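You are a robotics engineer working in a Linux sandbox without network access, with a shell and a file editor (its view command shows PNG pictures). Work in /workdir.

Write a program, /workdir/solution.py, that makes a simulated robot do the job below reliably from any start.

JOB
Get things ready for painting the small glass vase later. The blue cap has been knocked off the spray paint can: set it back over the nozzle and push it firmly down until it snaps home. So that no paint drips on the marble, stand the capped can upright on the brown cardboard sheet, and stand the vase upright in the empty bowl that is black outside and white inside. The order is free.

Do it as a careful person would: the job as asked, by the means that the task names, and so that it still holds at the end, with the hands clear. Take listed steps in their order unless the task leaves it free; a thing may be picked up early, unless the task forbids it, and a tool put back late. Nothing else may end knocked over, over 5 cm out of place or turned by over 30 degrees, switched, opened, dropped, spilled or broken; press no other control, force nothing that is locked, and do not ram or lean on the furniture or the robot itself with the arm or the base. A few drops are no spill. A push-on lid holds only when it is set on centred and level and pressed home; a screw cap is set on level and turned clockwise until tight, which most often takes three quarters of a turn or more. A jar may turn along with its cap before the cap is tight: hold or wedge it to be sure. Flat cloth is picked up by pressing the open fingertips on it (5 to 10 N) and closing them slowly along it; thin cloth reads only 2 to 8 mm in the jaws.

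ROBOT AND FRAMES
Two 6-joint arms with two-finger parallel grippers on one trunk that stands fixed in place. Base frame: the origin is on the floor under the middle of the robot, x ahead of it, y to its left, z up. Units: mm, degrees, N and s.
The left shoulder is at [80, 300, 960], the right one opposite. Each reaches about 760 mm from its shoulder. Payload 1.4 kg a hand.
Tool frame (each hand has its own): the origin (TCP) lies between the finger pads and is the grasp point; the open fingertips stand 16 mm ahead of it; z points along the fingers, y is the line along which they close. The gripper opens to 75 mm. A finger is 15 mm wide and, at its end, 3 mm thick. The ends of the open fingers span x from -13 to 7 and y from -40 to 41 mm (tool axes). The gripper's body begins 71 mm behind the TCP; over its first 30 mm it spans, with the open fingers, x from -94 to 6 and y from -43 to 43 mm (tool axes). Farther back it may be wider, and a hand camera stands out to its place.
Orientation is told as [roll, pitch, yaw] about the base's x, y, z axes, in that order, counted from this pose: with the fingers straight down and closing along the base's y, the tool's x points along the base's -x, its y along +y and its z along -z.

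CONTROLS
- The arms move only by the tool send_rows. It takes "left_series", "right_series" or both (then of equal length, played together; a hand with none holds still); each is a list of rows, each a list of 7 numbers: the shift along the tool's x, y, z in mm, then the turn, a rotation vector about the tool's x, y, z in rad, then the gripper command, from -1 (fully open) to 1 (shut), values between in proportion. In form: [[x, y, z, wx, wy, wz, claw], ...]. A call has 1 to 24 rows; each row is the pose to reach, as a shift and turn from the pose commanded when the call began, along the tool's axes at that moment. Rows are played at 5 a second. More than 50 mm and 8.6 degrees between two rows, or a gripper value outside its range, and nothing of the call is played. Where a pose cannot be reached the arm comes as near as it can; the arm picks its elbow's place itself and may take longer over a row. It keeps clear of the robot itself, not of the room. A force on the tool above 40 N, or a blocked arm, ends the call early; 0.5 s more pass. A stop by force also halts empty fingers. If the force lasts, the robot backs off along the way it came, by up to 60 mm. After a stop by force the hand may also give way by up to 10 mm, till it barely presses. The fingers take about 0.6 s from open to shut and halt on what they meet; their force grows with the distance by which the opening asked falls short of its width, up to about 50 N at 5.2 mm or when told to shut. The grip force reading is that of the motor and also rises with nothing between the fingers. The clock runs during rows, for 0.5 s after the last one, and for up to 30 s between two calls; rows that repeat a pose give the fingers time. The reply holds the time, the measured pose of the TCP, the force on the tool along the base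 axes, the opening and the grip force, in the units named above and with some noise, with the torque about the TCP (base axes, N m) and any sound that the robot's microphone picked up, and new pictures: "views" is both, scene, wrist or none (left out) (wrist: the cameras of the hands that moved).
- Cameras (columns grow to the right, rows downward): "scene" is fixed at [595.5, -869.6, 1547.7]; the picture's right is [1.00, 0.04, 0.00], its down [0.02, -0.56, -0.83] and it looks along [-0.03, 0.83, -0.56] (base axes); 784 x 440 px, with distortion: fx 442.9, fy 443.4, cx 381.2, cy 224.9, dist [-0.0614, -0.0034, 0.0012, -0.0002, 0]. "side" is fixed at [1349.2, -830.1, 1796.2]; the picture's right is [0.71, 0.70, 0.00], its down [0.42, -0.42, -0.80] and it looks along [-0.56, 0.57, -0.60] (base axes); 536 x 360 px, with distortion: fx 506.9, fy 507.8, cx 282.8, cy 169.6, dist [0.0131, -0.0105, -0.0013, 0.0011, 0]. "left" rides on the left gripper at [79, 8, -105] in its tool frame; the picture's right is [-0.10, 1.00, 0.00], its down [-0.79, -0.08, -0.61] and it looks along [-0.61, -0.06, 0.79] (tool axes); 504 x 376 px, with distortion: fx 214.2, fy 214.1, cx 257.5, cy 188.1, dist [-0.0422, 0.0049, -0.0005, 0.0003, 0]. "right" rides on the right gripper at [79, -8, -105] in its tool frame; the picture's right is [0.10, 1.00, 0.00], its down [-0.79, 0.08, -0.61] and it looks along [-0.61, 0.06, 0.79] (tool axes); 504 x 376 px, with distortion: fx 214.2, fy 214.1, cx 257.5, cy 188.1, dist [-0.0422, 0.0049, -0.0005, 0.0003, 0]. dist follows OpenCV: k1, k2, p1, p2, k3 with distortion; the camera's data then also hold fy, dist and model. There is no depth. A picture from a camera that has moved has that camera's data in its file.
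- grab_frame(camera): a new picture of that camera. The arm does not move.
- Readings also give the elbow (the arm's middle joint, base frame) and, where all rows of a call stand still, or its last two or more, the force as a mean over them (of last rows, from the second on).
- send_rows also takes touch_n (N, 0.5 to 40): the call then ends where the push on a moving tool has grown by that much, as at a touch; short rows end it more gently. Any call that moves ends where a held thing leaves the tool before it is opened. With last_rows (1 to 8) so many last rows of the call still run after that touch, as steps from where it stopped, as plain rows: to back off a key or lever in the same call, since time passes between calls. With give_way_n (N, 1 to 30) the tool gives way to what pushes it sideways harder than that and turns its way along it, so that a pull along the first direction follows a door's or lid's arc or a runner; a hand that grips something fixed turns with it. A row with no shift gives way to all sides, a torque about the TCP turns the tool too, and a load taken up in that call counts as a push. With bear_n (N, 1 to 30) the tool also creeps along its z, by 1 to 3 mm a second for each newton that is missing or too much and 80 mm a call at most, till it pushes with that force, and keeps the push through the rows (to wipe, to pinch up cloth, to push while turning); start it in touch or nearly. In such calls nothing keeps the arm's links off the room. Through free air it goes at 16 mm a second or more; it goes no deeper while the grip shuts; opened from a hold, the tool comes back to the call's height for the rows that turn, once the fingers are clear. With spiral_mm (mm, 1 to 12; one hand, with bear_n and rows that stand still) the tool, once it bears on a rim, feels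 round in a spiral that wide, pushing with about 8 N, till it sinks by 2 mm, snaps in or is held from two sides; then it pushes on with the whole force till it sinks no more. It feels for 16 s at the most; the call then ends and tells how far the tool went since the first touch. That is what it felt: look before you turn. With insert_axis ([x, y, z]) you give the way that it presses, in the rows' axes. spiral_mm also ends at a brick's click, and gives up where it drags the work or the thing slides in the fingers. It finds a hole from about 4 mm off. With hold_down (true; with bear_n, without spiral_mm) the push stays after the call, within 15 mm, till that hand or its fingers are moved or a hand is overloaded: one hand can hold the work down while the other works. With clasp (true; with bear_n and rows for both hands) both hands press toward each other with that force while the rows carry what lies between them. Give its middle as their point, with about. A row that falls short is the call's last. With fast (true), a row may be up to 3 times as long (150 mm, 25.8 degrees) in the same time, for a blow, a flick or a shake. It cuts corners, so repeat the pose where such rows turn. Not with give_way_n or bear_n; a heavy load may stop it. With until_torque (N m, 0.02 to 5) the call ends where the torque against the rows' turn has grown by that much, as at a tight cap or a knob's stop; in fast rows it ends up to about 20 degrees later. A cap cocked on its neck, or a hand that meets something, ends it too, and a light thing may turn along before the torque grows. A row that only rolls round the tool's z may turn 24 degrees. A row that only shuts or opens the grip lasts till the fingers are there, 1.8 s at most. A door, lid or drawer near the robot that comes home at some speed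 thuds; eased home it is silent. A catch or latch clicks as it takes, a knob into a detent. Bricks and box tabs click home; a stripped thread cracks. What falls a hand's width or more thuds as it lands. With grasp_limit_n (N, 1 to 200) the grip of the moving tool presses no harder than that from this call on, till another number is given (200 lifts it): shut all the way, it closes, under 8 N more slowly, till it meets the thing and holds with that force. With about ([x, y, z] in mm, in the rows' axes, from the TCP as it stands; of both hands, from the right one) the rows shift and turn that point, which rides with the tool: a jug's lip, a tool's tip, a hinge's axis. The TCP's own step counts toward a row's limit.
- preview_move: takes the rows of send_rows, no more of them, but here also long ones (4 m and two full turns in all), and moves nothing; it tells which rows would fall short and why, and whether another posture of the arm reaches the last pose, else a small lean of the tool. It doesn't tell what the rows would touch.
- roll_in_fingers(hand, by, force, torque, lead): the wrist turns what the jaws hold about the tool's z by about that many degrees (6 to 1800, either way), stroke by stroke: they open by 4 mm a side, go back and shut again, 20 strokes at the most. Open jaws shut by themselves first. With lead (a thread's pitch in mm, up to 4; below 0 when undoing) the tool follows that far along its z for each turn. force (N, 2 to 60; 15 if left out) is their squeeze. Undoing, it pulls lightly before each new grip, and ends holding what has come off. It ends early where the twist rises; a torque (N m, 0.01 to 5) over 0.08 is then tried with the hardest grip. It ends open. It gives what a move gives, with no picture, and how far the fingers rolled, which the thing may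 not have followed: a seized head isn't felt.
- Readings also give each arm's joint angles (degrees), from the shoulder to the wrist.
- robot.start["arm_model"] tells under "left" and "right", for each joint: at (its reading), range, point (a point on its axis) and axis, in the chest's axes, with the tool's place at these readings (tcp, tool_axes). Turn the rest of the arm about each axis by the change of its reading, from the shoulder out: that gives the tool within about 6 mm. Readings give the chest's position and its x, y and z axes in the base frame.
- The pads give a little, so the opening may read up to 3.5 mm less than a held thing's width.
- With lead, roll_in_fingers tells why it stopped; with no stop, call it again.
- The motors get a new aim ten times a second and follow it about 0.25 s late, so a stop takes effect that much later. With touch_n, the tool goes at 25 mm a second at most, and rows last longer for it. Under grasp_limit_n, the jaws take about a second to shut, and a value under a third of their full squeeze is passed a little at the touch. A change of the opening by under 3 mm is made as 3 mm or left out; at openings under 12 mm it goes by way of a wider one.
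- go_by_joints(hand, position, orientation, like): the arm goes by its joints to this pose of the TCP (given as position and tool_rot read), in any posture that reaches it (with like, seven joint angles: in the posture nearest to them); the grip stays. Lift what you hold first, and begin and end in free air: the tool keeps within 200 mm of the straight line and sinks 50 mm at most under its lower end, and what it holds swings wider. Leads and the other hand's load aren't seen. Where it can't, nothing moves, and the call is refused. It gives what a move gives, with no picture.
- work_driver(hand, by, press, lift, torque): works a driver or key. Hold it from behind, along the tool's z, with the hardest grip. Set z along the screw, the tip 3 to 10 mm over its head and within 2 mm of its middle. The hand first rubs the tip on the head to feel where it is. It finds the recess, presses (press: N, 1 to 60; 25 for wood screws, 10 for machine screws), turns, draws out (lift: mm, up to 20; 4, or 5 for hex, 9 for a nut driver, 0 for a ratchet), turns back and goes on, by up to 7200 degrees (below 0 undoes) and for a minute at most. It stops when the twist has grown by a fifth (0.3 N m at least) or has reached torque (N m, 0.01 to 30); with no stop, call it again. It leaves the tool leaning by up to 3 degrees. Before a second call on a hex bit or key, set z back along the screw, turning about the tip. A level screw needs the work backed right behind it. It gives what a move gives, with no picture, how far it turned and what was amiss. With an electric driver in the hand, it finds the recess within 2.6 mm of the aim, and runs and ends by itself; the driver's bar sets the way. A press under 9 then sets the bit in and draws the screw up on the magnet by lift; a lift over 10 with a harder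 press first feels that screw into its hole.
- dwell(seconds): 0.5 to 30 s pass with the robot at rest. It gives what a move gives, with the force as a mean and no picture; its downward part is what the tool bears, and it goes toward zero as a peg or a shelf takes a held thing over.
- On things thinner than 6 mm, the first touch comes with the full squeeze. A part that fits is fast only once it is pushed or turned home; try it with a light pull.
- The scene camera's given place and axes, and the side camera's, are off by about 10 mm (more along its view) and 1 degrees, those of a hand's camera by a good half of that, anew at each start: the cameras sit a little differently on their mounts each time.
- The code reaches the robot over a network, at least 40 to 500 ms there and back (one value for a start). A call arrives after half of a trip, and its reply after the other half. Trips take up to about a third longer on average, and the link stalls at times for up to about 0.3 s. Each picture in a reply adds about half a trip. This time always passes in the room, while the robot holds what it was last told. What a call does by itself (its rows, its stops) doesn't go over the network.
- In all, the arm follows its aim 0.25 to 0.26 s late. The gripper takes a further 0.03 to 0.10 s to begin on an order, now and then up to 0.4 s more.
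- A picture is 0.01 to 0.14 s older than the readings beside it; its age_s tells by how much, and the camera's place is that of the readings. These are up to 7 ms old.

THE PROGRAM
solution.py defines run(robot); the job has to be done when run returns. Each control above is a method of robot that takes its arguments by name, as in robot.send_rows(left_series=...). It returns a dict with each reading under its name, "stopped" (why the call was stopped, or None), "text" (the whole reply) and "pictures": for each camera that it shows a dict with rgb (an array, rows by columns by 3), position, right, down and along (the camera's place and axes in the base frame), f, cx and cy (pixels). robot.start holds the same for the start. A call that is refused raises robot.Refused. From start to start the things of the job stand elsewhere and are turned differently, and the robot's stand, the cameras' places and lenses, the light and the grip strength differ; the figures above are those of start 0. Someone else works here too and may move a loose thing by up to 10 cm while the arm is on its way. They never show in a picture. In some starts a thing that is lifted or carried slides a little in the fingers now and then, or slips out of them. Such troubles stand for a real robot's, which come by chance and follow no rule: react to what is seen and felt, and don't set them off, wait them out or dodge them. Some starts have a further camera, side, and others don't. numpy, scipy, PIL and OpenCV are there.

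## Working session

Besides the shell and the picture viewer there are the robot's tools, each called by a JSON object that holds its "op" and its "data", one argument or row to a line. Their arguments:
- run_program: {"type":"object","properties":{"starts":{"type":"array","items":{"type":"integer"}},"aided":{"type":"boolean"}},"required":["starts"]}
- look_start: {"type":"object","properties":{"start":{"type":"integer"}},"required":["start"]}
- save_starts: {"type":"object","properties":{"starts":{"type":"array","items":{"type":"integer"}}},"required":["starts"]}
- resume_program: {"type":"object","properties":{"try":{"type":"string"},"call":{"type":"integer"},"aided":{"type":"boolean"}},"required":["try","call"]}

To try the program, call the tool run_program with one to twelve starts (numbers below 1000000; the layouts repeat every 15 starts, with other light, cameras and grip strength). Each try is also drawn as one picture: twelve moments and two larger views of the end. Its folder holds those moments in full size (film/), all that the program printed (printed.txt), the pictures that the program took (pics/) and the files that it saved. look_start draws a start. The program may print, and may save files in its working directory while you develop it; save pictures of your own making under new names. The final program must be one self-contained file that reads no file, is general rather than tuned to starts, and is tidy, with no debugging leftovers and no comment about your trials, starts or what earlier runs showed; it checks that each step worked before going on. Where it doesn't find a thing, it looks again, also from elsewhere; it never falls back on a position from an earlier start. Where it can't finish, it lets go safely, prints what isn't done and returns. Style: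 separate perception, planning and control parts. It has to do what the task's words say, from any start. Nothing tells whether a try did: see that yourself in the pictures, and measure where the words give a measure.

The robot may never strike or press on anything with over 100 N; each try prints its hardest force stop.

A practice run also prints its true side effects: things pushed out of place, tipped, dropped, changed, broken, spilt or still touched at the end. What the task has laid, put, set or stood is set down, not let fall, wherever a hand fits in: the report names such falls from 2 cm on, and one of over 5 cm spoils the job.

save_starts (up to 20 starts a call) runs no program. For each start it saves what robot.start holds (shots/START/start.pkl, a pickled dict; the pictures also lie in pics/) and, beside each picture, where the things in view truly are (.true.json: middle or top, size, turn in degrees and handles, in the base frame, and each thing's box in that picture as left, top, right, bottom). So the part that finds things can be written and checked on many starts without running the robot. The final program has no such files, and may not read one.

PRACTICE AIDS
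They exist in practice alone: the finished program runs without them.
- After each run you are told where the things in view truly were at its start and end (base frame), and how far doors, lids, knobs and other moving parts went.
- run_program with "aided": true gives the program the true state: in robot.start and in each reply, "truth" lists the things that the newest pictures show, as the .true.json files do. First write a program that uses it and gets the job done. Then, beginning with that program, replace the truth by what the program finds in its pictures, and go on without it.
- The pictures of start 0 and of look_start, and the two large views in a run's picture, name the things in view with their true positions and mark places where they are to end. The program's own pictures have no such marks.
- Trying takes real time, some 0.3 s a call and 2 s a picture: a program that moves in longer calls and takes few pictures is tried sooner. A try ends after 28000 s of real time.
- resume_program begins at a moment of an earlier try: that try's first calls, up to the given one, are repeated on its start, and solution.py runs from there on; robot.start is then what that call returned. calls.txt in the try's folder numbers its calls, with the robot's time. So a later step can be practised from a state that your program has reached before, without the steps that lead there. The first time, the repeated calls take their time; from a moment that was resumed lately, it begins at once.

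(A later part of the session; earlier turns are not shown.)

```bash
cd /workdir/dev; cat p3_plan.py p4_ctl.py
```

```text
# ======================================================================================
# Planning: which hand, from where, and by which route
# ======================================================================================

Grip = namedtuple("Grip", "height depth pitches force openings weight run_in skews", defaults=[(0,)])
Way = namedtuple("Way", "hand pitch azimuth roll short", defaults=[0, 0])  # short: of the grip's usual depth

# depth: how far the grasp point goes past the thing's axis
# run_in: the stops of the approach, as distances behind and above the grasp
GRIPS = {
    CAN: Grip(120, 3, (70, 75, 65, 80, 84, 88), 42, (60, 70), 4.0, ((190, 70), (145, 35), (100, 10), (55, 0), (0, 0))),
    CAP: Grip(33, 6, (50, 46, 54, 58, 61), 4, (48, 67), 0.1, ((170, 130), (130, 90), (90, 50), (55, 15), (0, 0))),
    VASE: Grip(95, 4, (66, 70, 75, 79, 82, 86), 15, (26, 42), 1.5, ((190, 80), (140, 45), (95, 15), (50, 3), (0, 0))),
}
GRIPS[CAPPED] = GRIPS[CAN]
SHORTEST = {CAN: 10, CAPPED: 10, CAP: 26, VASE: 8}  # by how much a grasp may fall short of its depth
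LEEWAY = {CAN: 0, BOWL: 16, SHEET: 35}  # how far off the middle of these a thing may be set down
LIGHT_GRIP = 4  # under this force the vase, held by its lip, swings upright
BY_LIP = Grip(111, -4, range(15, 61, 5), 9, (26, 42), 1.0, ((110, 45), (75, 15), (40, 0), (15, 0), (0, 0)))
BY_BELLY = [Grip(30, -3, range(15, 61, 5), 12, (60, 73), 1.5, ((140, 70), (100, 30), (60, 0), (35, 0), (0, 0)),
                 (0, 15)),
            Grip(17, -6, range(48, 67, 3), 12, (58, 73), 1.2, ((140, 70), (100, 30), (60, 6), (30, 4), (0, 4)),
                 (0, 15))]
HANGING_PITCH = 60
CARRY_HEIGHT = 28  # of a carried thing's foot over the counter
PASS_HEIGHT = 16  # of a carried thing's foot over the nozzle or the bowl's rim
FINGERTIP = np.array([7.0, 0.0, 15.0])  # the edge that presses the cap, in the tool frame
HARDEST_PRESS = 40
EYE, GAZE = np.array([79.0, 0.0, -105.0]), np.array([-0.61, 0.0, 0.79])  # of a hand's camera

HAND_HULL = np.concatenate([
    [(x, side * y, z) for side in (-1, 1) for x, y, z in
     ((7, 40, 15), (-6, 40, 13), (7, 45, -13), (-37, 40, -23), (7, 54, -35), (7, 63, -60), (-20, 63, -60))],
    box((7, 7, 1), (-20, 20, 3), (-65, -65, 1)),
    box((-94, 6, 5), (-43, 43, 4), (-71, -101, 2)),
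    box((-80, -8, 3), (-36, 36, 3), (-130, -190, 3)),
    box((68, 100, 2), (-30, 30, 3), (-121, -121, 1)),
    box((30, 85, 3), (-30, 30, 3), (-95, -95, 1)),
])


def hull_with(thing, held):
    """Points on the outside of the hand and of the thing that it holds, in the tool frame."""
    rings = [np.interp(max(z, 30), *thing.profile) * heading(a) + z * UP
             for a in range(0, 360, 45) for z in (0, thing.height / 2, thing.height)]
    return np.concatenate([HAND_HULL, np.array(rings) @ held.R.T + held.p])


def clearance(pose, hull, others):
    """The least distance between a hull and the things that stand about."""
    points = hull @ pose.R.T + pose.p
    return min((thing.distance(where, points).min() for thing, where in others.items()), default=np.inf)


def bearing(hand, place):
    return azimuth_of(place - LINKAGE[hand].base)


def nearer_hand(place):
    return min(HANDS, key=lambda hand: gap(place, LINKAGE[hand].base))


def polar(hand, radius, inward, height, pitch):
    """A pose by its distance from the shoulder and its angle towards the other arm's side."""
    azimuth = -inward if hand == "left" else inward
    return Pose(LINKAGE[hand].base * [1, 1, 0] + radius * heading(azimuth) + height * UP,
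                tool_axes(azimuth, pitch))


def perch(hand, towards=None, radius=300, aside=0):
    """A pose above everything on the counter, facing a place or else straight ahead."""
    azimuth = 0 if towards is None else np.clip(bearing(hand, towards) + aside, -45, 45)
    return polar(hand, radius, -azimuth if hand == "left" else azimuth, 1170, 50)


def aimed(pose, point, within):
    """The pose, dipped as far as it takes to have a point within so many degrees of the camera's gaze."""
    azimuth = azimuth_of(pose.R[:, 2])
    for pitch in np.arange(np.degrees(np.arccos(-pose.R[2, 2])), 31, -2):
        pose = Pose(pose.p, tool_axes(azimuth, pitch))
        if unit(point - pose.p - pose.R @ EYE) @ pose.R @ GAZE > np.cos(np.radians(within)):
            break
    return pose


def overlook(hand, place, radius=300, aside=0):
    return aimed(shifted(perch(hand, place, radius, aside), -20 * UP), place, 28)


def pose_at(way, point, back=0, up=0):
    """The hand's pose behind and above a point; it rises where it cannot come farther back."""
    room = max(0, gap(point, LINKAGE[way.hand].base) - 255)
    return Pose(point - min(back, room) * heading(way.azimuth) + (up + max(0, back - room) / 2) * UP,
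                tool_axes(way.azimuth, way.pitch))


def extra_height(thing, pitch):
    """How much higher than usual a standing thing is gripped, for the hand's camera to stay off the counter."""
    return max(0, 10 - (HAND_HULL @ tool_axes(0, pitch)[2]).min() - GRIPS[thing].height)


def grasp_pose(way, thing, place, back=0, up=0):
    """The hand's pose on its way to a grasp; farther off it dips so as to keep the thing's foot in view."""
    grip = GRIPS[thing]
    height, depth = grip.height + extra_height(thing, way.pitch), grip.depth - way.short
    point = place + height * UP + depth * heading(way.azimuth)
    if back < 90:
        return pose_at(way, point, back, up)
    pose = pose_at(way, point, max(back, gap(point, LINKAGE[way.hand].base) - 610), up)
    return aimed(pose, place - thing.radius * heading(way.azimuth), 37)


def pinch_pose(way, grip, pose, back=0, up=0):
    """The hand's pose on its way, along its fingers, to a grasp of a fallen thing."""
    axes = tool_axes(way.azimuth, way.pitch, way.roll)
    return Pose(on_axis(pose, grip.height) + (grip.depth - back) * axes[:, 2] + up * UP, axes)


def raising(way, start, lying):
    """The hand's poses that draw the fallen vase's lip up over its belly; the hand tilts along with it."""
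    lip = relative(start, standing(*on_axis(lying, LIP_HEIGHT))).p
    tilt, poses = (way.pitch - HANGING_PITCH) * (1 - abs(way.roll) / 45), []
    for rise, share in ((0.7, 0.4), (1.5, 0.75), (5, 1)):
        axes = start.R @ euler("y", share * tilt)
        reach = (LIP_HEIGHT - BELLY_HEIGHT + 5) * unit(lying.R[:, 2] + rise * UP)
        poses.append(Pose(on_axis(lying, BELLY_HEIGHT) + reach - axes @ lip, axes))
    return poses


def descent(headroom):
    """The stops, as distances behind and above a place, by which a thing comes down on it."""
    return (25, headroom), (13, min(headroom, 37))


def press_pose(way, top, back=0, up=0):
    return pose_at(way, top - tool_axes(way.azimuth, way.pitch) @ FINGERTIP, back, up)


def off_middle(sheet, place):
    """How far a place lies from the sheet's middle; below 1 it is well inside, with room all round."""
    return abs((place - sheet.p) @ sheet.R[:, :2] / (SHEET_SIZE[:2] / 2 - (120, 110))).max(-1)


class Planner:
    """Chooses hands, directions and places that are in reach and keep clear of the other things."""

    def __init__(self, scene):
        self.scene = scene

    def joints(self, hand, pose):
        return LINKAGE[hand].joints_for(pose, self.scene.errors[hand], Linkage.FOREARM_BEND)

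    def slack(self, hand, pose):
        return LINKAGE[hand].slack(self.joints(hand, pose))

    def merit(self, hand, poses, thing, hull=HAND_HULL):
        """Above 0 where all poses are in reach and touch nothing but `thing`; 20 where so with ease."""
        others = self.scene.others(thing)
        return min(20, *(min(1.5 * (self.slack(hand, pose) - 3), clearance(pose, hull, others) - 4)
                         for pose in poses))

    def seat(self, base):
        """Where to set a thing on the can, in the bowl or on the sheet: in the middle, unless that is very far."""
        middle = self.scene.seat(base)
        hand = nearer_hand(middle)
        short = np.clip(gap(middle, LINKAGE[hand].base) - 715, 0, LEEWAY[base])
        return middle - short * heading(bearing(hand, middle))

    def headroom(self, thing, place):
        """How high over a place a thing is free to move sideways."""
        return max([CARRY_HEIGHT] + [pose.p[2] + other.height + PASS_HEIGHT - place[2]
                                     for other, pose in self.scene.others(thing).items()
                                     if gap(pose.p, place) < other.radius])

    def best_way(self, hand, pitch, thing, place, stops, short=0):
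        """The merit of the best direction from which to hold a thing at a place, and that way."""
        options = []
        for swing in (0, -12, 12, -24, 24, -36, 36):
            way = Way(hand, pitch, bearing(hand, place) + swing, short=short)
            merit = self.merit(hand, [grasp_pose(way, thing, place, *stop) for stop in stops], thing)
            options.append((merit - 0.15 * abs(swing), way))
        return max(options, key=lambda option: option[0])

    def taking(self, hand, pitch, thing, place, short):
        stops = *GRIPS[thing].run_in, (12, self.headroom(thing, place))
        return self.best_way(hand, pitch, thing, place, stops, short)

    def setting(self, hand, pitch, thing, place):
        return self.best_way(hand, pitch, thing, place, (*descent(self.headroom(thing, place)), (0, 0), (80, 10)))

    def grasp(self, thing, source, target, short=0):
        """The way to take a thing so that it can be set down on a target, or None."""
        options = []
        for hand in HANDS:
            for rank, pitch in enumerate(GRIPS[thing].pitches):
                setting, _ = self.setting(hand, pitch, thing, target)
                if setting > 0:
                    taking, way = self.taking(hand, pitch, thing, source, short)
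                    far = gap(source, LINKAGE[hand].base) + gap(target, LINKAGE[hand].base)
                    cost = 2 * rank + far / 100 + 3 * extra_height(thing, pitch)
                    options += [(min(taking, setting) - cost, way)] * int(taking > 0)
        return max(options, key=lambda option: option[0])[1] if options else None

    def pinch(self, grip, pose, hands=HANDS):
        """The merit of the best way to take the fallen vase by a grip, and that way; below 0 if there is none."""
        point, options = on_axis(pose, grip.height), [(-np.inf, None)]
        fingers = HAND_HULL[:, 2] > -30
        for hand, swing, pitch, askew in product(hands, range(-88, 89, 8), grip.pitches, grip.skews):
            azimuth = bearing(hand, point) + swing
            x, y, _ = pose.R[:, 2] @ tool_axes(azimuth, pitch)
            square = np.degrees(np.arctan(y / x))  # the roll that sets the jaws square to the vase
            skew = min(askew, abs(square))
            way = Way(hand, pitch, azimuth, square - np.copysign(skew, square))
            grasp = pinch_pose(way, grip, pose, *grip.run_in[-1])
            if abs(way.roll) > 45 or self.slack(hand, grasp) < 0:
                continue
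            points = HAND_HULL @ grasp.R.T + grasp.p
            over = points[:, 2] - self.scene.level
            merit = min(12, 4 + self.merit(hand, [grasp, pinch_pose(way, grip, pose, 50)], VASE),
                        VASE.distance(pose, points[~fingers]).min() - 4, over[~fingers].min() - 8,
                        3 * over[fingers].min())
            options += [(merit / (1 + skew / 20 + abs(way.roll) / 60 + pitch / 200), way)] * int(merit > 0)
        return max(options, key=lambda option: option[0])

    def free_places(self, thing, near, margin, inset=0):
        """Places with room for a thing, the nearest first; they lie among those where things have stood."""
        low, high = self.scene.ground()
        places = lattice(low + (inset, 0), high, 20, [self.scene.level])
        places = places[self.scene.room(places, thing) > margin]
        return places[np.argsort(gap(places.T, near))]

    def relaying(self, way, grip, pose, least):
        """The hand's pose that lays the vase where its lip can be taken with more than the `least` merit, or None."""
        grasp = pinch_pose(way, grip, pose, *grip.run_in[-1])
        held, best = relative(grasp, pose), (least, None)
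        hull = hull_with(VASE, held)
        for place in self.free_places(VASE, LINKAGE[way.hand].base, 60)[:45:4]:
            for swing in (-75, -50, -25, 0, 25, 50, 75):
                there = Pose(np.r_[place[:2], grasp.p[2]],
                             tool_axes(bearing(way.hand, place) + swing, way.pitch, way.roll))
                laid = compose(there, held)
                if (self.inland(upright(laid, LIP_HEIGHT)) > 0
                        and self.merit(way.hand, [there], VASE, hull) > 6):
                    merit = self.pinch(BY_LIP, laid, [way.hand])[0] - abs(swing) / 75
                    best = max(best, (merit, there), key=lambda option: option[0])
            if best[0] > 7:
                break
        return best[1]

    def stopover(self, thing, source, target):
        """A way to take a thing, with the very fingertips if need be, and a place to leave it for a better grasp."""
        places = [np.r_[(source + share * (target - source))[:2], self.scene.level] for share in (0.4, 0.25, 0.55, 0.7)]
        places += list(self.free_places(thing, source, 70, 40)[:60:10])
        places = [place for place in places if self.scene.room(place, thing) > 70 and self.grasp(thing, place, target)]
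        for short, place in product(np.linspace(0, SHORTEST[thing], 3), places):
            if way := self.grasp(thing, source, place, short):
                return way, place
        return None, None

    def resting_place(self, hand, pitch, thing, near):
        """Where to stand a held thing for the time being: the nearest free place in reach, else right below."""
        for place in self.free_places(thing, near, thing.radius + 25, thing.radius):
            if self.setting(hand, pitch, thing, place)[0] > 3:
                return place
        return np.r_[near[:2], self.scene.level]

    def inland(self, pose):
        """How far a pose lies, at the least, from the counter's front edge."""
        return pose.p[0] - self.scene.ground()[0][0]

    def staging(self, hand, start, low, over, thing, base, hull):
        """The pose, as high as `low`, from which a thing is best raised beside its base to come `over` it."""
        options = []
        for angle, room in product(range(105, 256, 15), (20, 32)):
            aside = (base.radius + thing.radius + room) * heading(azimuth_of(over.R[:, 2]) + angle)
            foot, head = shifted(low, aside), shifted(over, aside)
            merit = min(14, self.merit(hand, [between(foot, head, t) for t in (0, 0.3, 0.6, 1)], thing, hull))
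            options.append((merit + min(self.inland(foot), 120) / 12 - gap(start.p, foot.p) / 30 - room / 12, foot))
        return max(options, key=lambda option: option[0])[1]

    def route(self, hand, start, goal, thing, hull):
        """Poses that lead from start to goal, as low and as straight as the things about allow."""
        across = unit(np.cross(goal.p - start.p, UP))
        options = []
        for rise, aside in ((None, 0), (0, 0), (0, 70), (0, -70), (50, 0), (110, 0), (170, 0)):
            poses = [goal]
            if rise is not None:
                top = max(start.p[2], goal.p[2]) + rise
                first, last = (shifted(pose, (top - pose.p[2]) * UP) for pose in (start, goal))
                poses = [first, shifted(between(first, last, 0.5), aside * across), last, goal]
            samples = [between(a, b, t) for a, b in zip([start] + poses, poses) for t in np.linspace(0.1, 1, 10)]
            risk = (rise or 0) / 8 + max(0, 20 - min(map(self.inland, samples))) if thing else 0
            options.append((self.merit(hand, samples, thing, hull) - len(options) - risk, poses))
        poses = max(options, key=lambda option: option[0])[1]
        return [b for a, b in zip([start] + poses, poses) if np.linalg.norm(b.p - a.p) > 3 or b is goal]

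    def press(self, top):
        """The steepest way of the nearer hand to press straight down on the cap's top, or None."""
        hand = nearer_hand(top)
        for pitch in range(46, 84, 3):
            way = Way(hand, pitch, bearing(hand, top))
            touch = press_pose(way, top)
            q = self.joints(hand, touch)
            pressing = q - LINKAGE[hand].give(q, FINGERTIP, HARDEST_PRESS * UP)
            if LINKAGE[hand].slack(pressing) > 4 and self.merit(hand, [touch, shifted(touch, 25 * UP)], CAPPED) > 8:
                return way
        return None

    def can_be_capped(self, place, slack):
        """Whether a hand can lower the cap onto a can at a place, even if it has tilted a little in the fingers."""
        seat, pitch = place + CAP_SEAT * UP, GRIPS[CAP].pitches[-2] - 3
        return any(all(self.slack(hand, grasp_pose(Way(hand, pitch, bearing(hand, place)), CAP, seat, *stop)) > slack
                       for stop in descent(CAN.height + PASS_HEIGHT - CAP_SEAT)) for hand in HANDS)

    def capping_spot(self, sheet):
        """The place on the sheet, nearest its middle, where a hand can lower the cap onto the can, or None."""
        corner = SHEET_SIZE[:2] / 2 - 50
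        spots = lattice(-corner, corner, 10, [SHEET_SIZE[2]]) @ sheet.R.T + sheet.p
        for spot in spots[np.argsort(off_middle(sheet, spots) + gap(spots.T, sheet.p) / 200)]:
            if self.scene.room(spot, CAN) > 90 and self.can_be_capped(spot, 14):
                return spot
        return None


# ======================================================================================
# Control
# ======================================================================================

OPEN, SHUT = -1.0, 1.0
NO_LOAD = np.zeros(3), np.zeros(3)


class Setback(Exception):
    """A step did not go as planned; its text tells what was seen or felt."""


class Impasse(Setback):
    """No way to go on is seen, unless `thing` turns out to be elsewhere than it is thought to be."""

    def __init__(self, text, thing=None):
        super().__init__(text)
        self.thing = thing


class Link:
    """The connection to the robot, with its newest readings and what its microphone has heard."""

    def __init__(self, robot):
        self.robot, self.readings, self.heard = robot, robot.start, []

    def call(self, name, **arguments):
        try:
            reply = getattr(self.robot, name)(**arguments)
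        except self.robot.Refused as refusal:
            raise Setback(f"{name} was refused: {refusal}") from None
        if "left_position" in reply:
            self.readings = reply
        self.heard += [line for line in reply["text"].splitlines() if line.startswith("heard")]
        return reply

    def read_pose(self, hand):
        axes = euler("xyz", self.readings[hand + "_tool_rot"]) @ FINGERS_DOWN
        return Pose(np.array(self.readings[hand + "_position"], float), axes)

    def opening(self, hand):
        return self.readings[hand + "_opening"]

    def view(self, camera):
        if camera in HANDS:
            self.call("dwell", seconds=0.5)
        picture = self.call("grab_frame", camera=camera)["pictures"][camera]
        return View(camera, picture, self.read_pose(camera) if camera in HANDS else None)


class Arm:
    """Moves one hand between true poses, making up for its error, its friction and its load.

    The joints are springs, so a force is made by commanding them past the pose that they hold.
    """

    FRICTION = np.array([0.15, 0.5, 0.45, 0.4, 0.12, 0.12])  # degrees by which a joint trails, at first

    def __init__(self, link, hand, errors):
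        self.link, self.hand, self.errors, self.linkage = link, hand, errors, LINKAGE[hand]
        self.command, self.claw = link.read_pose(hand), OPEN
        self.adrift = False  # after a stop the commanded pose is only roughly known
        self.bias, self.friction = np.zeros(6), self.FRICTION
        self.lead = np.zeros(6)  # the direction in which each joint last moved
        self.load = NO_LOAD  # a point in the tool frame, and the force on it

    @property
    def pose(self):
        return self.linkage.true_pose(self.link.read_pose(self.hand), self.errors[self.hand])

    @property
    def joints(self):
        return self.linkage.inverse(self.link.read_pose(self.hand))

    def joints_for(self, pose):
        return self.linkage.joints_for(pose, self.errors[self.hand], Linkage.LOW[2] + 1)

    def give(self, q, point, force):
        return self.linkage.give(q + self.errors[self.hand][:6], point, force)

    def command_for(self, q):
        return self.linkage.forward(self.linkage.limited(q + self.bias))

    def play(self, commands, **options):
        """Send the commands as rows, with more rows between those that are too far apart."""
        rows = []
        for last, command in zip([self.command] + commands, commands):
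            parts = 1 + int(max(np.linalg.norm(command.p - last.p) / 48, angle_between(last, command) / 8.3))
            rows += [between(last, command, share) for share in np.arange(1, parts + 1) / parts]
        while rows:
            steps = [relative(self.command, row) for row in rows[:24]]
            series = [[*map(float, step.p), *map(float, turn_of(step.R)), self.claw] for step in steps]
            reply = self.link.call("send_rows", **{self.hand + "_series": series}, **options)
            self.command, rows = rows[len(steps) - 1], rows[24:]
            if reply["stopped"] or "out of reach" in reply["text"]:
                self.command, self.adrift = self.link.read_pose(self.hand), True
                raise Setback(reply["stopped"] or f"the {self.hand} hand fell short of a pose")

    def move(self, target, speed=150):
        """One straight move with soft ends, at about `speed` mm/s unless that would hurry a joint."""
        here = self.pose
        seconds = max(np.linalg.norm(target.p - here.p) / speed, angle_between(here, target) / 24,
                      abs(self.joints_for(target) - self.joints).max() / (2 + speed / 6))
        count = max(1, int(np.ceil(5 * seconds)) + (seconds > 0.2))
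        if count > 22:
            self.move(between(here, target, 0.5), speed)
            return self.move(target, speed)
        t = np.arange(1, count + 1) / count
        path = [self.joints] + [self.joints_for(between(here, target, share))
                                for share in t - 0.08 * np.sin(2 * np.pi * t)]
        self.lead, commands = np.zeros(6), []
        for before, q in zip(path, path[1:]):
            self.lead = np.clip(self.lead + 7 * (q - before), -1, 1)
            commands.append(self.command_for(q + self.lead * self.friction - self.give(q, *self.load)))
        self.play(commands)

    def settle(self, target, speed=150, across=1.2, height=3.0):
        """Move, then correct till the hand is within the tolerances (mm) and about a degree."""
        for _ in range(6):
            self.move(target, speed)
            miss = np.clip(self.joints_for(target) - self.joints, -1, 1)
            self.bias = np.clip(self.bias + 0.2 * miss, -1.5, 1.5)
            self.friction = np.clip(self.friction + 0.2 * miss * self.lead, 0.4 * self.FRICTION, 2 * self.FRICTION)
            here = self.pose
            if (gap(here.p, target.p) < across and abs(here.p[2] - target.p[2]) < height
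                    and angle_between(here, target) < 1):
                break

    def lift(self, height, point, weight):
        """Raise a thing that hangs at `point` (tool frame), and learn its weight from the sag."""
        target = shifted(self.pose, height * UP)
        for _ in range(4):
            self.load = point, -weight * UP
            self.move(target, 40)
            per_newton = self.give(self.joints, point, -UP)
            extra = (self.joints - self.joints_for(target)) @ per_newton / (per_newton @ per_newton)
            if abs(extra) < 0.6:
                break
            weight = np.clip(weight + extra, 0, 7)

    def push(self, point, forces):
        """Hold the pose and bear down at `point` (tool frame) with each of the forces in turn."""
        q = self.joints
        self.play([self.command_for(q - self.give(q, point, force * UP)) for force in forces])

    def press(self, point, force):
        """Bear down briefly at `point` (tool frame); where the robot calls the arm blocked, that ends the press."""
        try:
            self.push(point, force * np.r_[np.linspace(0.15, 1, 9), 1, 1, np.linspace(0.9, 0.04, 9)])
        except Setback:
            self.take_bearings()

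    def grip(self, claw, force=200):
        self.claw = claw
        self.play([self.command] * 8, grasp_limit_n=force)

    def take_bearings(self):
        """After a stop: command the pose outright, so that it is known again."""
        if self.adrift:
            self.bias = np.zeros(6)
            self.command = self.command_for(self.joints - self.give(self.joints, *self.load))
            angles = Rotation.from_matrix(self.command.R @ FINGERS_DOWN).as_euler("xyz", degrees=True)
            self.link.call("go_by_joints", hand=self.hand, position=self.command.p.tolist(),
                           orientation=angles.tolist(), like=list(self.link.readings[self.hand + "_joint angles"]))
            self.adrift = False
```

```bash
cd /workdir/dev; cat p5_job.py
```

```text
# ======================================================================================
# The job
# ======================================================================================

MOUNT_POSES = (310, 0, 1220, 72), (310, 20, 1230, 80), (310, -15, 1200, 62)
SURVEY_POSES = (330, 15, 1160, 55), (300, 35, 1170, 43), (250, 8, 1140, 32)
SECOND_LOOK_POSES = (360, 42, 1165, 52), (280, 28, 1150, 31), (330, -15, 1160, 40)
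CLOSE_LOOKS = (410, 0), (320, -20), (320, 20)
CARRY_SPEED = 60


class Hand:
    """What one hand can do with its eye on the work: fetch a thing, carry it and set it down."""

    def __init__(self, link, scene, planner, name):
        self.link, self.scene, self.planner, self.name = link, scene, planner, name
        self.arm = Arm(link, name, scene.errors)
        self.thing = self.grip = self.held = None  # what it holds, how, and its pose in the tool frame

    def look(self):
        return self.scene.view(self.name)

    def rise(self):
        """From wherever it starts, come up in front of the counter and learn the camera's mount."""
        x, y, z = self.arm.pose.p
        self.arm.move(Pose(np.array([min(x, 330), y, max(z, 1010)]), tool_axes(0, 12)))
        self.arm.move(polar(self.name, 250, 0, 1140, 33))
        for pose in MOUNT_POSES:
            self.arm.move(polar(self.name, *pose))
            if self.scene.learn_mount(self.name):
                break

    def look_from(self, poses):
        views = []
        for pose in poses:
            self.arm.move(pose)
            views.append(self.look())
        self.park()
        return views

    def look_at(self, place):
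        return self.look_from([overlook(self.name, place)])[0]

    def hull(self):
        return hull_with(self.thing, self.held) if self.thing else HAND_HULL

    def travel(self, goal):
        for pose in self.planner.route(self.name, self.arm.pose, goal, self.thing, self.hull()):
            self.arm.move(pose, CARRY_SPEED if self.thing else 150)

    def is_low(self):
        return self.arm.pose.p[2] < perch(self.name).p[2] - 40

    def back_out(self):
        here = self.arm.pose
        level = here.p[2] > self.scene.level + 88 and lean(here) < 138
        back, up = (85, 10) if level else (45, 75)
        self.arm.move(Pose(pose_at(Way(self.name, 0, azimuth_of(here.R[:, 2])), here.p, back, up).p, here.R), 70)

    def park(self):
        if self.is_low():
            self.travel(perch(self.name, self.arm.pose.p))
        if np.linalg.norm(self.arm.pose.p - perch(self.name).p) > 15:
            self.arm.move(perch(self.name))

    def watch(self, thing, limit=20, view=None):
        """Look again for a thing that the hand is making for."""
        moved = self.scene.spot(thing, view or self.look())
        if moved is None:
            self.scene.lose(thing)
            raise Setback(f"the {thing.name} is not where it was")
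        if moved > limit:
            raise Setback(f"the {thing.name} is {moved:.0f} mm from where it was")

    def take(self, thing, grip, approach):
        """Close in on a thing, looking again at each stop, and grip it.

        `approach` gives the hand's pose for the thing's pose and a stop.
        """
        poses = self.scene.poses
        self.arm.move(perch(self.name, poses[thing].p))
        self.travel(approach(poses[thing], *grip.run_in[0]))
        self.watch(thing, 30)
        for stop in grip.run_in[1:]:
            move = self.arm.settle if stop[0] < 80 else self.arm.move
            move(approach(poses[thing], *stop), 70)
            self.watch(thing)
        grasp = approach(poses[thing], *grip.run_in[-1])
        if np.linalg.norm(self.arm.pose.p - grasp.p) > 3:
            self.arm.settle(grasp, 40)
        self.arm.grip(SHUT, grip.force)
        self.thing, self.grip, self.held = thing, grip, relative(self.arm.pose, poses[thing])
        self.held = shifted(self.held, on_axis(self.held, grip.height) * [0, -1, 0])
        self.check_grip()

    def fetch(self, thing, way):
        grip = GRIPS[thing]
        self.take(thing, grip, lambda pose, *stop: grasp_pose(way, thing, pose.p, *stop))
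        self.held = Pose(self.held.p, self.held.R @ euler("z", way.azimuth))
        self.arm.lift(self.planner.headroom(thing, self.scene.poses[thing].p),
                      on_axis(self.held, 0.4 * thing.height), grip.weight)
        self.check_hold()

    def draw_nearer(self, way, grip, there):
        """Take the fallen vase by its belly and lay it down again with the hand at `there`."""
        self.take(VASE, grip, partial(pinch_pose, way, grip))
        there = Pose(np.r_[there.p[:2], self.arm.pose.p[2]], there.R)
        self.arm.lift(CARRY_HEIGHT, on_axis(self.held, 0.4 * VASE.height), grip.weight)
        self.travel(shifted(there, CARRY_HEIGHT * UP))
        self.check_grip()
        self.set_down(there)
        self.watch(VASE, 40)
        self.park()

    def stand_up(self, way):
        """Raise the fallen vase by its lip, so lightly that it swings upright, and stand it on the counter."""
        self.take(VASE, BY_LIP, partial(pinch_pose, way, BY_LIP))
        lip = on_axis(self.held, LIP_HEIGHT)
        self.arm.load = lip, -0.7 * UP
        for pose in raising(way, self.arm.pose, compose(self.arm.pose, self.held)):
            self.arm.move(pose, 50)
            self.hang(lip)
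        self.arm.lift(self.planner.headroom(VASE, compose(self.arm.pose, self.held).p), lip, GRIPS[VASE].weight)
        self.arm.move(Pose(self.arm.pose.p, tool_axes(way.azimuth, HANGING_PITCH)), 50)
        self.hang(lip)
        self.check_hold()
        self.put_back()

    def hang(self, lip):
        """Take the vase to hang straight down from its lip (tool frame)."""
        here = self.arm.pose
        self.held = relative(here, Pose(here.p + here.R @ lip - LIP_HEIGHT * UP, euler("z", azimuth_of(here.R[:, 2]))))

    def holds(self):
        low, high = self.grip.openings
        return low < self.link.opening(self.name) < high

    def check_grip(self):
        if not self.holds():
            raise Setback(f"the jaws read {self.link.opening(self.name):.0f} mm, not the {self.thing.name}'s width")

    def check_hold(self):
        """Make sure that the thing is still held and see how it sits now; gives the picture.

        A vase that does not hang straight is let swing upright.
        """
        for loosened in (False, True):
            view = self.look()
            self.check_grip()
            pose = self.scene.in_hand(self.thing, view, compose(self.arm.pose, self.held), self.grip.height)
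            if self.thing is not VASE or loosened or pose and lean(pose) < 11:
                break
            self.arm.grip(SHUT, LIGHT_GRIP)
        if pose:
            self.held = relative(self.arm.pose, pose)
        return view

    def holding_at(self, way, place, back=0, up=0):
        """The hand's pose that has the held thing upright behind and above a place."""
        foot, axes = pose_at(way, place, back, up)
        axes = righting(axes @ self.held.R[:, 2]) @ axes
        return Pose(foot - axes @ self.held.p, axes)

    def level_pitch(self):
        """The hand's pitch at which the held thing is upright."""
        return np.degrees(np.arccos(-self.held.R[2, 2]))

    def way_to(self, place):
        merit, way = self.planner.setting(self.name, self.level_pitch(), self.thing, place)
        if merit < -10:
            raise Setback(f"the hand cannot take the {self.thing.name} to its place as it holds it")
        return way

    def set_down(self, pose, leeway=25):
        """Lower the hand to a pose, and on by up to `leeway` till something bears the thing; then let go."""
        point, force = self.arm.load
        if self.grip in (GRIPS[VASE], BY_LIP):
            self.arm.grip(SHUT, LIGHT_GRIP)
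        lowest = pose.p[2] - leeway
        while True:
            self.arm.move(pose, 25)
            before = self.arm.pose.p[2]
            self.arm.push(point, np.linspace(force[2], 1.5, 7)[1:])
            sunk = before - self.arm.pose.p[2]
            if sunk < 6:
                break
            pose = shifted(pose, -sunk * UP)
            if pose.p[2] < lowest:
                raise Setback(f"nothing bears the {self.thing.name}")
        self.arm.push(point, [0])
        left = compose(self.arm.pose, self.held)
        self.scene.poses[self.thing] = left if self.grip in BY_BELLY else upright(left, 0)
        self.release()
        self.back_out()

    def carry_to(self, place, leeway=25):
        """Take the held thing to a free place and stand it there."""
        way = self.way_to(place)
        self.travel(self.holding_at(way, place, up=CARRY_HEIGHT))
        self.check_hold()
        self.arm.settle(self.holding_at(way, place, up=15), 40, across=3)
        self.set_down(self.holding_at(way, place), leeway)

    def deliver(self, place):
        """Stand the held thing on a free place, see that it stands there and withdraw."""
        thing = self.thing
        self.carry_to(place)
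        self.watch(thing)
        self.park()

    def holding_over(self, way, base, back=0, up=0):
        """The hand's pose that has the held thing behind and above its seat on another thing."""
        return self.holding_at(way, self.planner.seat(base), back, up)

    def carry_beside(self, base):
        """Take the held thing, low over the counter, to the side of the thing that it is to go on; gives the way."""
        seat = self.planner.seat(base)
        way = self.way_to(seat)
        low = self.holding_at(way, np.r_[seat[:2], self.scene.level], up=CARRY_HEIGHT)
        over = self.holding_at(way, seat, up=self.planner.headroom(self.thing, seat))
        self.travel(self.planner.staging(self.name, self.arm.pose, low, over, self.thing, base, self.hull()))
        return way

    def carry_over(self, way, base):
        """Raise the held thing and bring it over its seat on the thing beside it."""
        first, second = descent(self.planner.headroom(self.thing, self.planner.seat(base)))
        over = self.holding_over(way, base, *first)
        self.arm.settle(Pose(np.r_[self.arm.pose.p[:2], over.p[2]], over.R), CARRY_SPEED, across=8)
        for stop in (first, second):
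            self.check_hold()
            self.arm.move(self.holding_over(way, base, *stop), CARRY_SPEED)

    def put_back(self):
        """Leave the held thing on the counter nearby."""
        pose = compose(self.arm.pose, self.held)
        if self.grip in BY_BELLY:
            height = on_axis(pose, BELLY_HEIGHT)[2] - BELLY_HEIGHT - self.scene.level
            return self.set_down(shifted(self.arm.pose, -height * UP))
        below = np.r_[pose.p[:2], self.scene.level]
        rise = below[2] + self.planner.headroom(self.thing, below) - pose.p[2]
        self.arm.move(shifted(self.arm.pose, max(0, rise) * UP), 40)
        self.carry_to(self.planner.resting_place(self.name, self.level_pitch(), self.thing, pose.p), leeway=80)

    def forget_load(self):
        self.thing = self.grip = self.held = None
        self.arm.load = NO_LOAD

    def release(self):
        self.forget_load()
        self.arm.grip(OPEN)

    def recover(self):
        """After a setback: put back what is still held, and come clear with the jaws open."""
        if self.thing:
            self.link.call("dwell", seconds=1)
            if not self.holds():
                self.scene.poses[self.thing] = compose(self.arm.pose, self.held)
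                self.scene.lose(self.thing)
                self.forget_load()
        self.arm.take_bearings()
        if self.thing:
            self.put_back()
        elif self.arm.claw != OPEN or self.is_low():
            self.release()
            self.back_out()
        self.park()


class Job:
    """The goals, each worked towards from whatever state the things are in."""

    ATTEMPTS = 12

    def __init__(self, robot):
        self.link = Link(robot)
        self.scene = Scene(self.link)
        self.planner = Planner(self.scene)
        self.hands = {name: Hand(self.link, self.scene, self.planner, name) for name in HANDS}
        self.can = CAN  # CAPPED once the cap sits on it
        self.stuck = False

    # ---- looking

    def fixed_views(self):
        return [self.scene.view(camera) for camera in self.scene.fixed]

    def look_about(self, poses):
        return [view for name, hand in self.hands.items()
                for view in hand.look_from([polar(name, *pose) for pose in poses])] + self.fixed_views()

    def has_surveyed(self):
        return bool(self.scene.poses)

    def survey(self):
        for hand in self.hands.values():
            hand.rise()
        views = []
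        for poses in (SURVEY_POSES, SECOND_LOOK_POSES):
            if len(self.scene.poses) < len(LANDMARKS):
                views += self.look_about(poses)
                self.scene.calibrate(views)
        for thing in (SHEET, VASE):
            self.search(thing, views)

    def look_closely(self, place):
        return [view for name, hand in self.hands.items()
                for view in hand.look_from([overlook(name, place, *where) for where in
                                            CLOSE_LOOKS[:3 if name == nearer_hand(place) else 1]])]

    def search(self, thing, views):
        """Look for a thing in the views; a vase that seems to have fallen is then looked at more closely."""
        if self.scene.search(thing, views) and is_fallen(self.scene.poses[thing]):
            belly = on_axis(self.scene.poses[thing], BELLY_HEIGHT)
            self.scene.lose(thing)
            self.scene.search(thing, self.look_closely(belly) + self.fixed_views(), 75)

    def pose_of(self, thing):
        """Where a thing is; if that is not known, it is looked for from several sides."""
        for poses in (SURVEY_POSES, SECOND_LOOK_POSES):
            if thing not in self.scene.poses:
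                self.search(thing, self.look_about(poses))
        if thing not in self.scene.poses:
            raise Impasse(f"the {thing.name} is nowhere to be seen")
        return self.scene.poses[thing]

    def place_of(self, thing):
        return self.pose_of(thing).p

    def seat(self, base):
        self.pose_of(base)
        return self.planner.seat(base)

    def glance(self, *things):
        """Look from above whether things are still in their places; gives the picture."""
        place = self.place_of(things[0])
        view = self.hands[nearer_hand(place)].look_at(place)
        for thing in things:
            if thing in self.scene.poses and self.scene.spot(thing, view) is None:
                self.scene.lose(thing)
            self.place_of(thing)
        return view

    def confirm(self, thing, busy):
        """Make sure, with other cameras than that of the busy hand, that a thing has not been moved."""
        place, seen = self.place_of(thing), None
        for camera in self.scene.fixed + [name for name in HANDS if name != busy.name]:
            view = self.hands[camera].look_at(place) if camera in HANDS else self.scene.view(camera)
            seen = self.scene.sight(thing, view) or seen
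            if seen and gap(seen.p, place) < 18:
                return
        self.scene.poses[thing] = seen or self.scene.poses[thing]
        raise Setback(f"the {thing.name} is not seen where it was")

    # ---- moving things

    def fetch(self, thing, target):
        """Pick a thing up so that it can go to a target, by way of a stopover if need be; gives the hand."""
        if is_fallen(self.pose_of(thing)):
            self.stand_vase_up()
        way = self.planner.grasp(thing, self.place_of(thing), target)
        if not way:
            way, stopover = self.planner.stopover(thing, self.place_of(thing), target)
            if not way:
                raise Impasse(f"no hand can take the {thing.name} from where it stands to its place", thing)
            self.hands[way.hand].fetch(thing, way)
            self.hands[way.hand].deliver(stopover)
            return self.fetch(thing, target)
        self.hands[way.hand].fetch(thing, way)
        return self.hands[way.hand]

    def move(self, thing, place):
        self.fetch(thing, place).deliver(place)

    # ---- the cap

    def bring_can_in_reach(self):
        """Have the can where it can be capped, and in the middle of the sheet if that is such a place."""
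        can, cap, _ = map(self.place_of, (CAN, CAP, SHEET))
        sheet = self.scene.poses[SHEET]
        spot = self.planner.capping_spot(sheet)
        if spot is not None and gap(spot, can) < 25 and self.planner.can_be_capped(can, 6):
            return
        no_gain = spot is None or off_middle(sheet, can) < 1 or off_middle(sheet, spot) > 0.9
        if no_gain and self.planner.can_be_capped(can, 10) and self.planner.grasp(CAP, cap, self.seat(CAN)):
            return
        if spot is None:
            raise Impasse("there is no place in reach to cap the can")
        self.move(CAN, spot)

    def put_cap_on(self):
        hand = self.fetch(CAP, self.seat(CAN))
        way = hand.carry_beside(CAN)
        hand.watch(CAN, 25, hand.check_hold())
        hand.carry_over(way, CAN)
        for up in (26, 14, 6):
            self.scene.spot(CAN, hand.check_hold(), 12)
            hand.arm.settle(hand.holding_over(way, CAN, up=up), 40, across=1.2 if up < 20 else 3)
        self.scene.spot(CAN, hand.check_hold(), 12)
        hand.set_down(hand.holding_over(way, CAN))
        if not self.scene.cap_on_can(hand.look()):
            raise Setback("the cap does not sit level on the can")

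    def press_cap(self):
        def top():
            return self.place_of(CAPPED) + CAPPED.height * UP

        way = self.planner.press(top())
        if not way:
            raise Impasse("no hand can press on the cap")
        hand = self.hands[way.hand]
        hand.travel(press_pose(way, top(), 70, 20))
        hand.arm.grip(0.5)
        hand.watch(CAPPED)
        hand.arm.settle(press_pose(way, top(), up=12), 60, across=2)
        hand.watch(CAPPED)
        for force in range(24, HARDEST_PRESS + 1, 4):
            hand.arm.settle(press_pose(way, top(), up=5), 20, across=1.5)
            hand.arm.move(press_pose(way, top(), up=-1), 15)
            hand.arm.press(FINGERTIP, force)
            if self.has_snapped():
                break
        hand.arm.move(press_pose(way, top(), up=20), 40)
        hand.back_out()
        hand.arm.grip(OPEN)
        hand.watch(CAPPED)
        hand.park()
        if not self.has_snapped():
            self.scene.part_cap()
            self.can = CAN
            raise Setback("the cap did not snap home")

    def has_snapped(self):
        return any("snap" in sound for sound in self.link.heard)

    def cap_can(self):
        if self.can is CAN:
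            if CAP in self.scene.poses or not self.scene.cap_on_can(self.glance(CAN)):
                self.bring_can_in_reach()
                self.put_cap_on()
            self.scene.join_cap()
            self.can = CAPPED
        self.press_cap()

    # ---- the can

    def can_is_on_sheet(self):
        self.glance(SHEET, self.can)
        return off_middle(self.scene.poses[SHEET], self.place_of(self.can)) < 1

    def stand_can_on_sheet(self):
        self.move(self.can, self.seat(SHEET))

    # ---- the vase

    def vase_is_in_bowl(self):
        view = self.glance(BOWL)
        if VASE in self.scene.poses and gap(self.place_of(VASE), self.place_of(BOWL)) > BOWL.radius:
            return False
        self.scene.lose(VASE)
        return self.scene.vase_in_bowl([view] + self.fixed_views())

    def draw_vase_nearer(self, merit):
        """Lay the fallen vase where its lip can be taken with a better merit, if there is a way."""
        for grip in BY_BELLY:
            _, way = self.planner.pinch(grip, self.pose_of(VASE))
            there = way and self.planner.relaying(way, grip, self.pose_of(VASE), max(0, merit + 1.5))
            if there:
                return self.hands[way.hand].draw_nearer(way, grip, there)

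    def stand_vase_up(self):
        """Raise the fallen vase; where its lip is hard to reach, it is first drawn nearer."""
        merit, way = self.planner.pinch(BY_LIP, self.pose_of(VASE))
        if merit < 4:
            self.draw_vase_nearer(merit)
            merit, way = self.planner.pinch(BY_LIP, self.pose_of(VASE))
        if not way:
            raise Impasse("the vase lies where no hand can take its lip", VASE)
        hand = self.hands[way.hand]
        hand.stand_up(way)
        hand.watch(VASE, 30)
        hand.park()

    def stand_vase_in_bowl(self):
        hand = self.fetch(VASE, self.seat(BOWL))
        way = hand.carry_beside(BOWL)
        self.confirm(BOWL, hand)
        hand.carry_over(way, BOWL)
        self.confirm(BOWL, hand)
        hand.arm.settle(hand.holding_over(way, BOWL, up=18), 50, across=2)
        hand.set_down(hand.holding_over(way, BOWL))
        hand.park()

    # ---- seeing it through

    def recover(self):
        """Have both hands empty and clear of everything; tells whether they are."""
        for _ in range(5):
            try:
                for hand in self.hands.values():
                    hand.recover()
                return True
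            except Setback as setback:
                print("Setback while clearing:", setback)
        return False

    def pursue(self, is_reached, work):
        """Work till a goal is seen to be reached, anew after each setback; tells whether it is."""
        attempts = self.ATTEMPTS
        while attempts >= 0 and not self.stuck:
            try:
                if is_reached():
                    return True
                if attempts:
                    work()
            except Setback as setback:
                print("Setback:", setback)
                if isinstance(setback, Impasse):
                    attempts -= 4
                    self.scene.lose(setback.thing)
                self.stuck = not self.recover()
            attempts -= 1
        return False


def run(robot):
    job = Job(robot)
    goals = {"the cap is not snapped onto the can": (job.has_snapped, job.cap_can),
             "the can does not stand on the sheet": (job.can_is_on_sheet, job.stand_can_on_sheet),
             "the vase does not stand in the bowl": (job.vase_is_in_bowl, job.stand_vase_in_bowl)}
    undone = list(goals)
    if job.pursue(job.has_surveyed, job.survey):
        reached = [lack for lack, goal in goals.items() if job.pursue(*goal)]
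        undone = [lack for lack, goal in goals.items() if lack not in reached or not job.pursue(*goal)]
    print("Not done: " + "; ".join(undone) if undone else "Done.")
```

```bash
cd /workdir/dev; cat ed.py; cat trace.py; cat ../runs/039_start112/printed.txt | head -40; cat c6.py; ls ../runs | tail -30
```

```text
def sub(f,a,b):
    s=open(f).read(); assert s.count(a)==1,(f,a,s.count(a)); open(f,'w').write(s.replace(a,b))
"""Development wrapper: runs main.run with recording and a trace."""
import sys; sys.path.insert(0,'/workdir/dev')
import main as M, pickle, time, numpy as np, functools
np.set_printoptions(precision=1,suppress=True,linewidth=200)
N={'can':'spray paint can','capped can':'spray paint can','cap':'lid','bowl':'cereal bowl','vase':'bud vase','sheet':'scrap cardboard sheet'}
LOG=open('trace.txt','w'); VIEWS=[]; STATE={}
def log(*a): print(*a,file=LOG,flush=True)
class Rec:
    def __init__(s,robot):
        s.r=robot; s.start=robot.start; s.Refused=robot.Refused; s.n=0; s.t=0; s.truth={}; s.calls=[]; s.upd(robot.start)
    def upd(s,r):
        for t in r.get('truth',[]): s.truth[t['name']]=t
    def __getattr__(s,n):
        f=getattr(s.r,n)
        def g(**k):
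            r=f(**k); s.upd(r); s.n+=1; s.t=r.get('time',s.t); s.calls.append((n,k,{a:b for a,b in r.items() if a!='pictures'}))
            if n=='grab_frame': STATE['pic']=r['pictures'][k['camera']]
            ex=[l for l in r['text'].split('\n') if not l.startswith(('time','left_','right_','chest','taken','stops so')) and 'allow a turn' not in l]
            if ex: log('   >>',s.n,s.t,ex); print('>>',s.n,ex)
            return r
        return g
def tr(name):
    t=STATE['rec'].truth.get(N[name])
    return '' if not t or 'centre' not in t else f"T {t['centre'][0]:.0f},{t['centre'][1]:.0f},{t.get('foot_top_z',[0])[0]:.0f} /{t.get('tilt')}"
def wrap(cls,name,after=None,before=None):
    f=getattr(cls,name)
    @functools.wraps(f)
    def g(*a,**k):
        if before: before(*a,**k)
        r=f(*a,**k)
        if after: after(r,*a,**k)
        return r
    setattr(cls,name,g)
wrap(M.Hand,'release',lambda r,s:log('    released',*[f'{n}: {tr(n)};' for n in ('can','cap','vase')]))
def P(p): return None if p is None else f'{p.p} lean {p.R[:2,2]*57.3}'
def fmt(x): return x.name if isinstance(x,M.Thing) else f'{x.hand} p{x.pitch:.0f} a{x.azimuth:.0f} r{x.roll:.0f} s{x.short:.0f}' if isinstance(x,M.Way) else '' if isinstance(x,(M.View,M.Pose,list,M.Grip,tuple)) else str(np.round(x,1)) if isinstance(x,(np.ndarray,float)) else str(x)[:20]
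def sup(r,*a,**k): STATE['sup']=max(STATE.get('sup',0),r.support if r else 0)
def clr(*a,**k): STATE['sup']=0; STATE['riv']=''
wrap(M,'fit_pose',sup)
wrap(M,'match_glass',lambda r,*a,**k:STATE.update(sup=r[1],gl=r[0].p))
wrap(M,'find_glass',lambda r,*a,**k:STATE.update(riv=' rival %.2f %s'%(r[1],Q(r[0]))))
wrap(M,'refine_glass',lambda r,*a,**k:STATE.update(sup=r[1]) if a[-1]==5 else 0)
def Q(p): return p and (f'{p.p}' if not M.is_fallen(p) else f'mid {M.on_axis(p,58)} lean {M.lean(p):.0f} az {M.azimuth_of(p.R[:,2]):.0f}')
wrap(M.Planner,'pinch',lambda r,s,g,p,*a:a or log('    pinch',g.height,'%.1f'%r[0],r[1] and fmt(r[1])))
wrap(M.Planner,'relaying',lambda r,s,*a:log('    relaying',r and (r.p,M.azimuth_of(r.R[:,2]))))
wrap(M.Planner,'staging',lambda r,s,h,a,low,*k:log('    staging',a.p.round(),r.p.round(),'aside',(r.p-low.p).round()[:2]))
def kept(r,s,c):
    VIEWS.append(dict(n=STATE['rec'].n,camera=c,pic=STATE['pic'],pose=r.pose,read=r.read,mount=s.mounts.get(c),opening=s.link.opening(c) if c in M.HANDS else None,truth={k:STATE['rec'].truth.get(v) for k,v in N.items()},poses={t.name:p for t,p in s.poses.items()},level=s.level))
wrap(M.Scene,'view',kept)
wrap(M.Scene,'sight',lambda r,s,t,v,*a,**k:log(f"    v{len(VIEWS)-1} {v.camera[:2]} sight",t.name,'%.2f'%STATE['sup'],Q(r),tr(t.name),STATE['riv']),clr)
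wrap(M.Scene,'vase_in_bowl',lambda r,s,*a:log('    vase_in_bowl',r,STATE['riv'],tr('vase')),clr)
wrap(M.Planner,'route',lambda r,s,h,a,b,t,*k:len(r)>1 and log('    route',t and t.name,a.p.round(),*[p.p.round() for p in r]))
wrap(M.Scene,'in_hand',lambda r,s,t,v,e,*a:log(f"    v{len(VIEWS)-1} in_hand",t.name,'sup %.2f'%STATE['sup'],P(r),r and r.p-e.p,'o',s.link.opening(v.camera),tr(t.name)),clr)
wrap(M.Scene,'search',lambda r,s,t,*a:log('  search',t.name,Q(s.poses.get(t)),tr(t.name),STATE['riv']),clr)
wrap(M.Scene,'calibrate',lambda r,s,*a:log('  cal',round(s.level,1),{h:s.errors[h] for h in M.HANDS},[(t.name,p.p[:2],tr(t.name)[:22]) for t,p in s.poses.items()]))
wrap(M.Scene,'cap_on_can',lambda r,s,*a:log('    cap_on_can',r,tr('cap')))
wrap(M.Arm,'lift',lambda r,s,*a:log('    lifted w %.1f'%-s.load[1][2],'fr',s.friction*10))
def pushb(s,*a): STATE['z']=s.pose.p
wrap(M.Arm,'push',lambda r,s,p,f:log('    push %.1f'%max(f),s.pose.p-STATE['z']),pushb)
for cls in(M.Job,M.Hand):
    for n in [n for n in vars(cls) if not n.startswith('_') and callable(getattr(cls,n)) and n not in('look','holding_at','check_grip','check_hold','watch','place_of','pose_of','take','hang','way_to','look_about','travel','back_out','release','is_low','look_from','fixed_views','seat','has_snapped','cap_can','level_pitch','forget_load','look_at','has_surveyed','deliver','holding_over','hull','holds','pursue','recover','park','rise','search')]:
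        wrap(cls,n,before=lambda s,*a,n=n,cls=cls,**k:log('' if cls is M.Job else '  ',n,getattr(s,'name',''),*map(fmt,a),f"[call {STATE['rec'].n} t {STATE['rec'].t} cpu {time.process_time():.0f}]"))
M.print=lambda *a:(log('PRINT',*a),print(*a))
def run(robot):
    rec=STATE['rec']=Rec(robot)
    try: M.run(rec)
    finally:
        pickle.dump(dict(views=VIEWS,calls=rec.calls),open('trace.pkl','wb')); log('END',*[f'{n}: {tr(n)};' for n in N if n!='capped can'],'cpu %.0f'%time.process_time())
Setback: stopped in row 8 (right hand): the arm was blocked; the commanded pose is now the measured one
Setback: the cap is not where it was
Setback: the capped can is not where it was
Setback: the capped can is not where it was
Setback: the capped can is not where it was
Setback: the capped can is not where it was
Setback: the capped can is not where it was
Setback: the capped can is not where it was
Setback: the capped can is not where it was
Setback: the capped can is not where it was
Setback: the capped can is not where it was
Setback: the capped can is not where it was
Not done: the cap is not snapped onto the can
import sys,cv2,numpy as np,glob
run=sys.argv[1]; ims=[]
for n in sys.argv[2:]:
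    im=cv2.imread(glob.glob(f'/workdir/runs/{run}/pics/{n}*.png')[0])[::-1,::-1][:330,100:400].copy(); cv2.putText(im,n,(5,20),0,0.6,(0,0,255),2); ims.append(im)
while len(ims)%4: ims.append(ims[0]*0)
cv2.imwrite('/workdir/dev/o.png',np.vstack([np.hstack(ims[i:i+4]) for i in range(0,len(ims),4)]))
037_start42
037_start43
037_start44
037_start45
037_start46
037_start47
037_start48
037_start49
037_start50
038_start35
038_start42
038_start45
039_start102
039_start103
039_start104
039_start105
039_start106
039_start107
039_start108
039_start109
039_start110
039_start111
039_start112
039_start113
040_start112
041_start112
042_start112
043_start112
044_start112
045_start112
```

```bash
cd /workdir/dev; sed -n 120,175p ../runs/039_start112/calls.txt | cut -c1-170; ls ../runs/039_start112/pics | head -100
```

```text
120 176.3 s send_rows
121 177.9 s send_rows
122 179.7 s send_rows
123 181.2 s send_rows
124 182.3 s dwell
125 182.3 s grab_frame
126 184.5 s send_rows
127 186.4 s send_rows
128 188.2 s send_rows
129 189.9 s send_rows
130 191.7 s send_rows
131 193.7 s send_rows
132 194.4 s send_rows
133 196.6 s send_rows
134 199.2 s send_rows
135 200.0 s go_by_joints
136 202.2 s send_rows
137 204.4 s send_rows
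138 206.0 s send_rows
139 207.5 s send_rows
140 209.2 s send_rows
141 210.2 s dwell
142 210.3 s grab_frame
143 212.2 s send_rows
144 213.2 s dwell
145 213.3 s grab_frame
146 215.1 s send_rows
147 216.2 s dwell
148 216.2 s grab_frame
149 218.2 s send_rows
150 219.0 s send_rows
151 220.0 s dwell
152 220.1 s grab_frame
153 221.7 s send_rows
154 222.8 s dwell
155 222.8 s grab_frame
156 225.3 s send_rows
157 229.3 s send_rows
158 233.3 s send_rows
159 234.4 s dwell
160 234.5 s grab_frame
161 238.9 s send_rows
162 240.0 s dwell
163 240.1 s grab_frame
164 241.4 s send_rows
165 242.7 s send_rows
166 244.5 s send_rows
167 245.3 s send_rows
168 247.6 s send_rows
169 249.8 s send_rows
170 250.8 s dwell
171 250.9 s grab_frame
172 253.7 s send_rows
173 254.6 s send_rows
174 256.4 s send_rows
175 257.4 s dwell
000_left.json
000_left.png
000_right.json
000_right.png
000_scene.json
000_scene.png
000_side.json
000_side.png
006_left.json
006_left.png
012_right.json
012_right.png
015_left.json
015_left.png
019_left.json
019_left.png
022_left.json
022_left.png
027_right.json
027_right.png
031_right.json
031_right.png
034_right.json
034_right.png
037_scene.json
037_scene.png
038_side.json
038_side.png
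043_right.json
043_right.png
047_right.json
047_right.png
050_right.json
050_right.png
055_right.json
055_right.png
059_right.json
059_right.png
064_right.json
064_right.png
068_right.json
068_right.png
078_right.json
078_right.png
084_right.json
084_right.png
087_right.json
087_right.png
091_right.json
091_right.png
095_right.json
095_right.png
101_right.json
101_right.png
106_right.json
106_right.png
111_right.json
111_right.png
115_right.json
115_right.png
119_right.json
119_right.png
122_right.json
122_right.png
129_right.json
129_right.png
138_right.json
138_right.png
147_right.json
147_right.png
166_right.json
166_right.png
170_right.json
170_right.png
173_right.json
173_right.png
177_right.json
177_right.png
180_right.json
180_right.png
186_right.json
186_right.png
190_right.json
190_right.png
198_right.json
198_right.png
204_right.json
204_right.png
207_right.json
207_right.png
210_right.json
210_right.png
213_right.json
213_right.png
217_right.json
217_right.png
223_right.json
223_right.png
229_right.json
229_right.png
```

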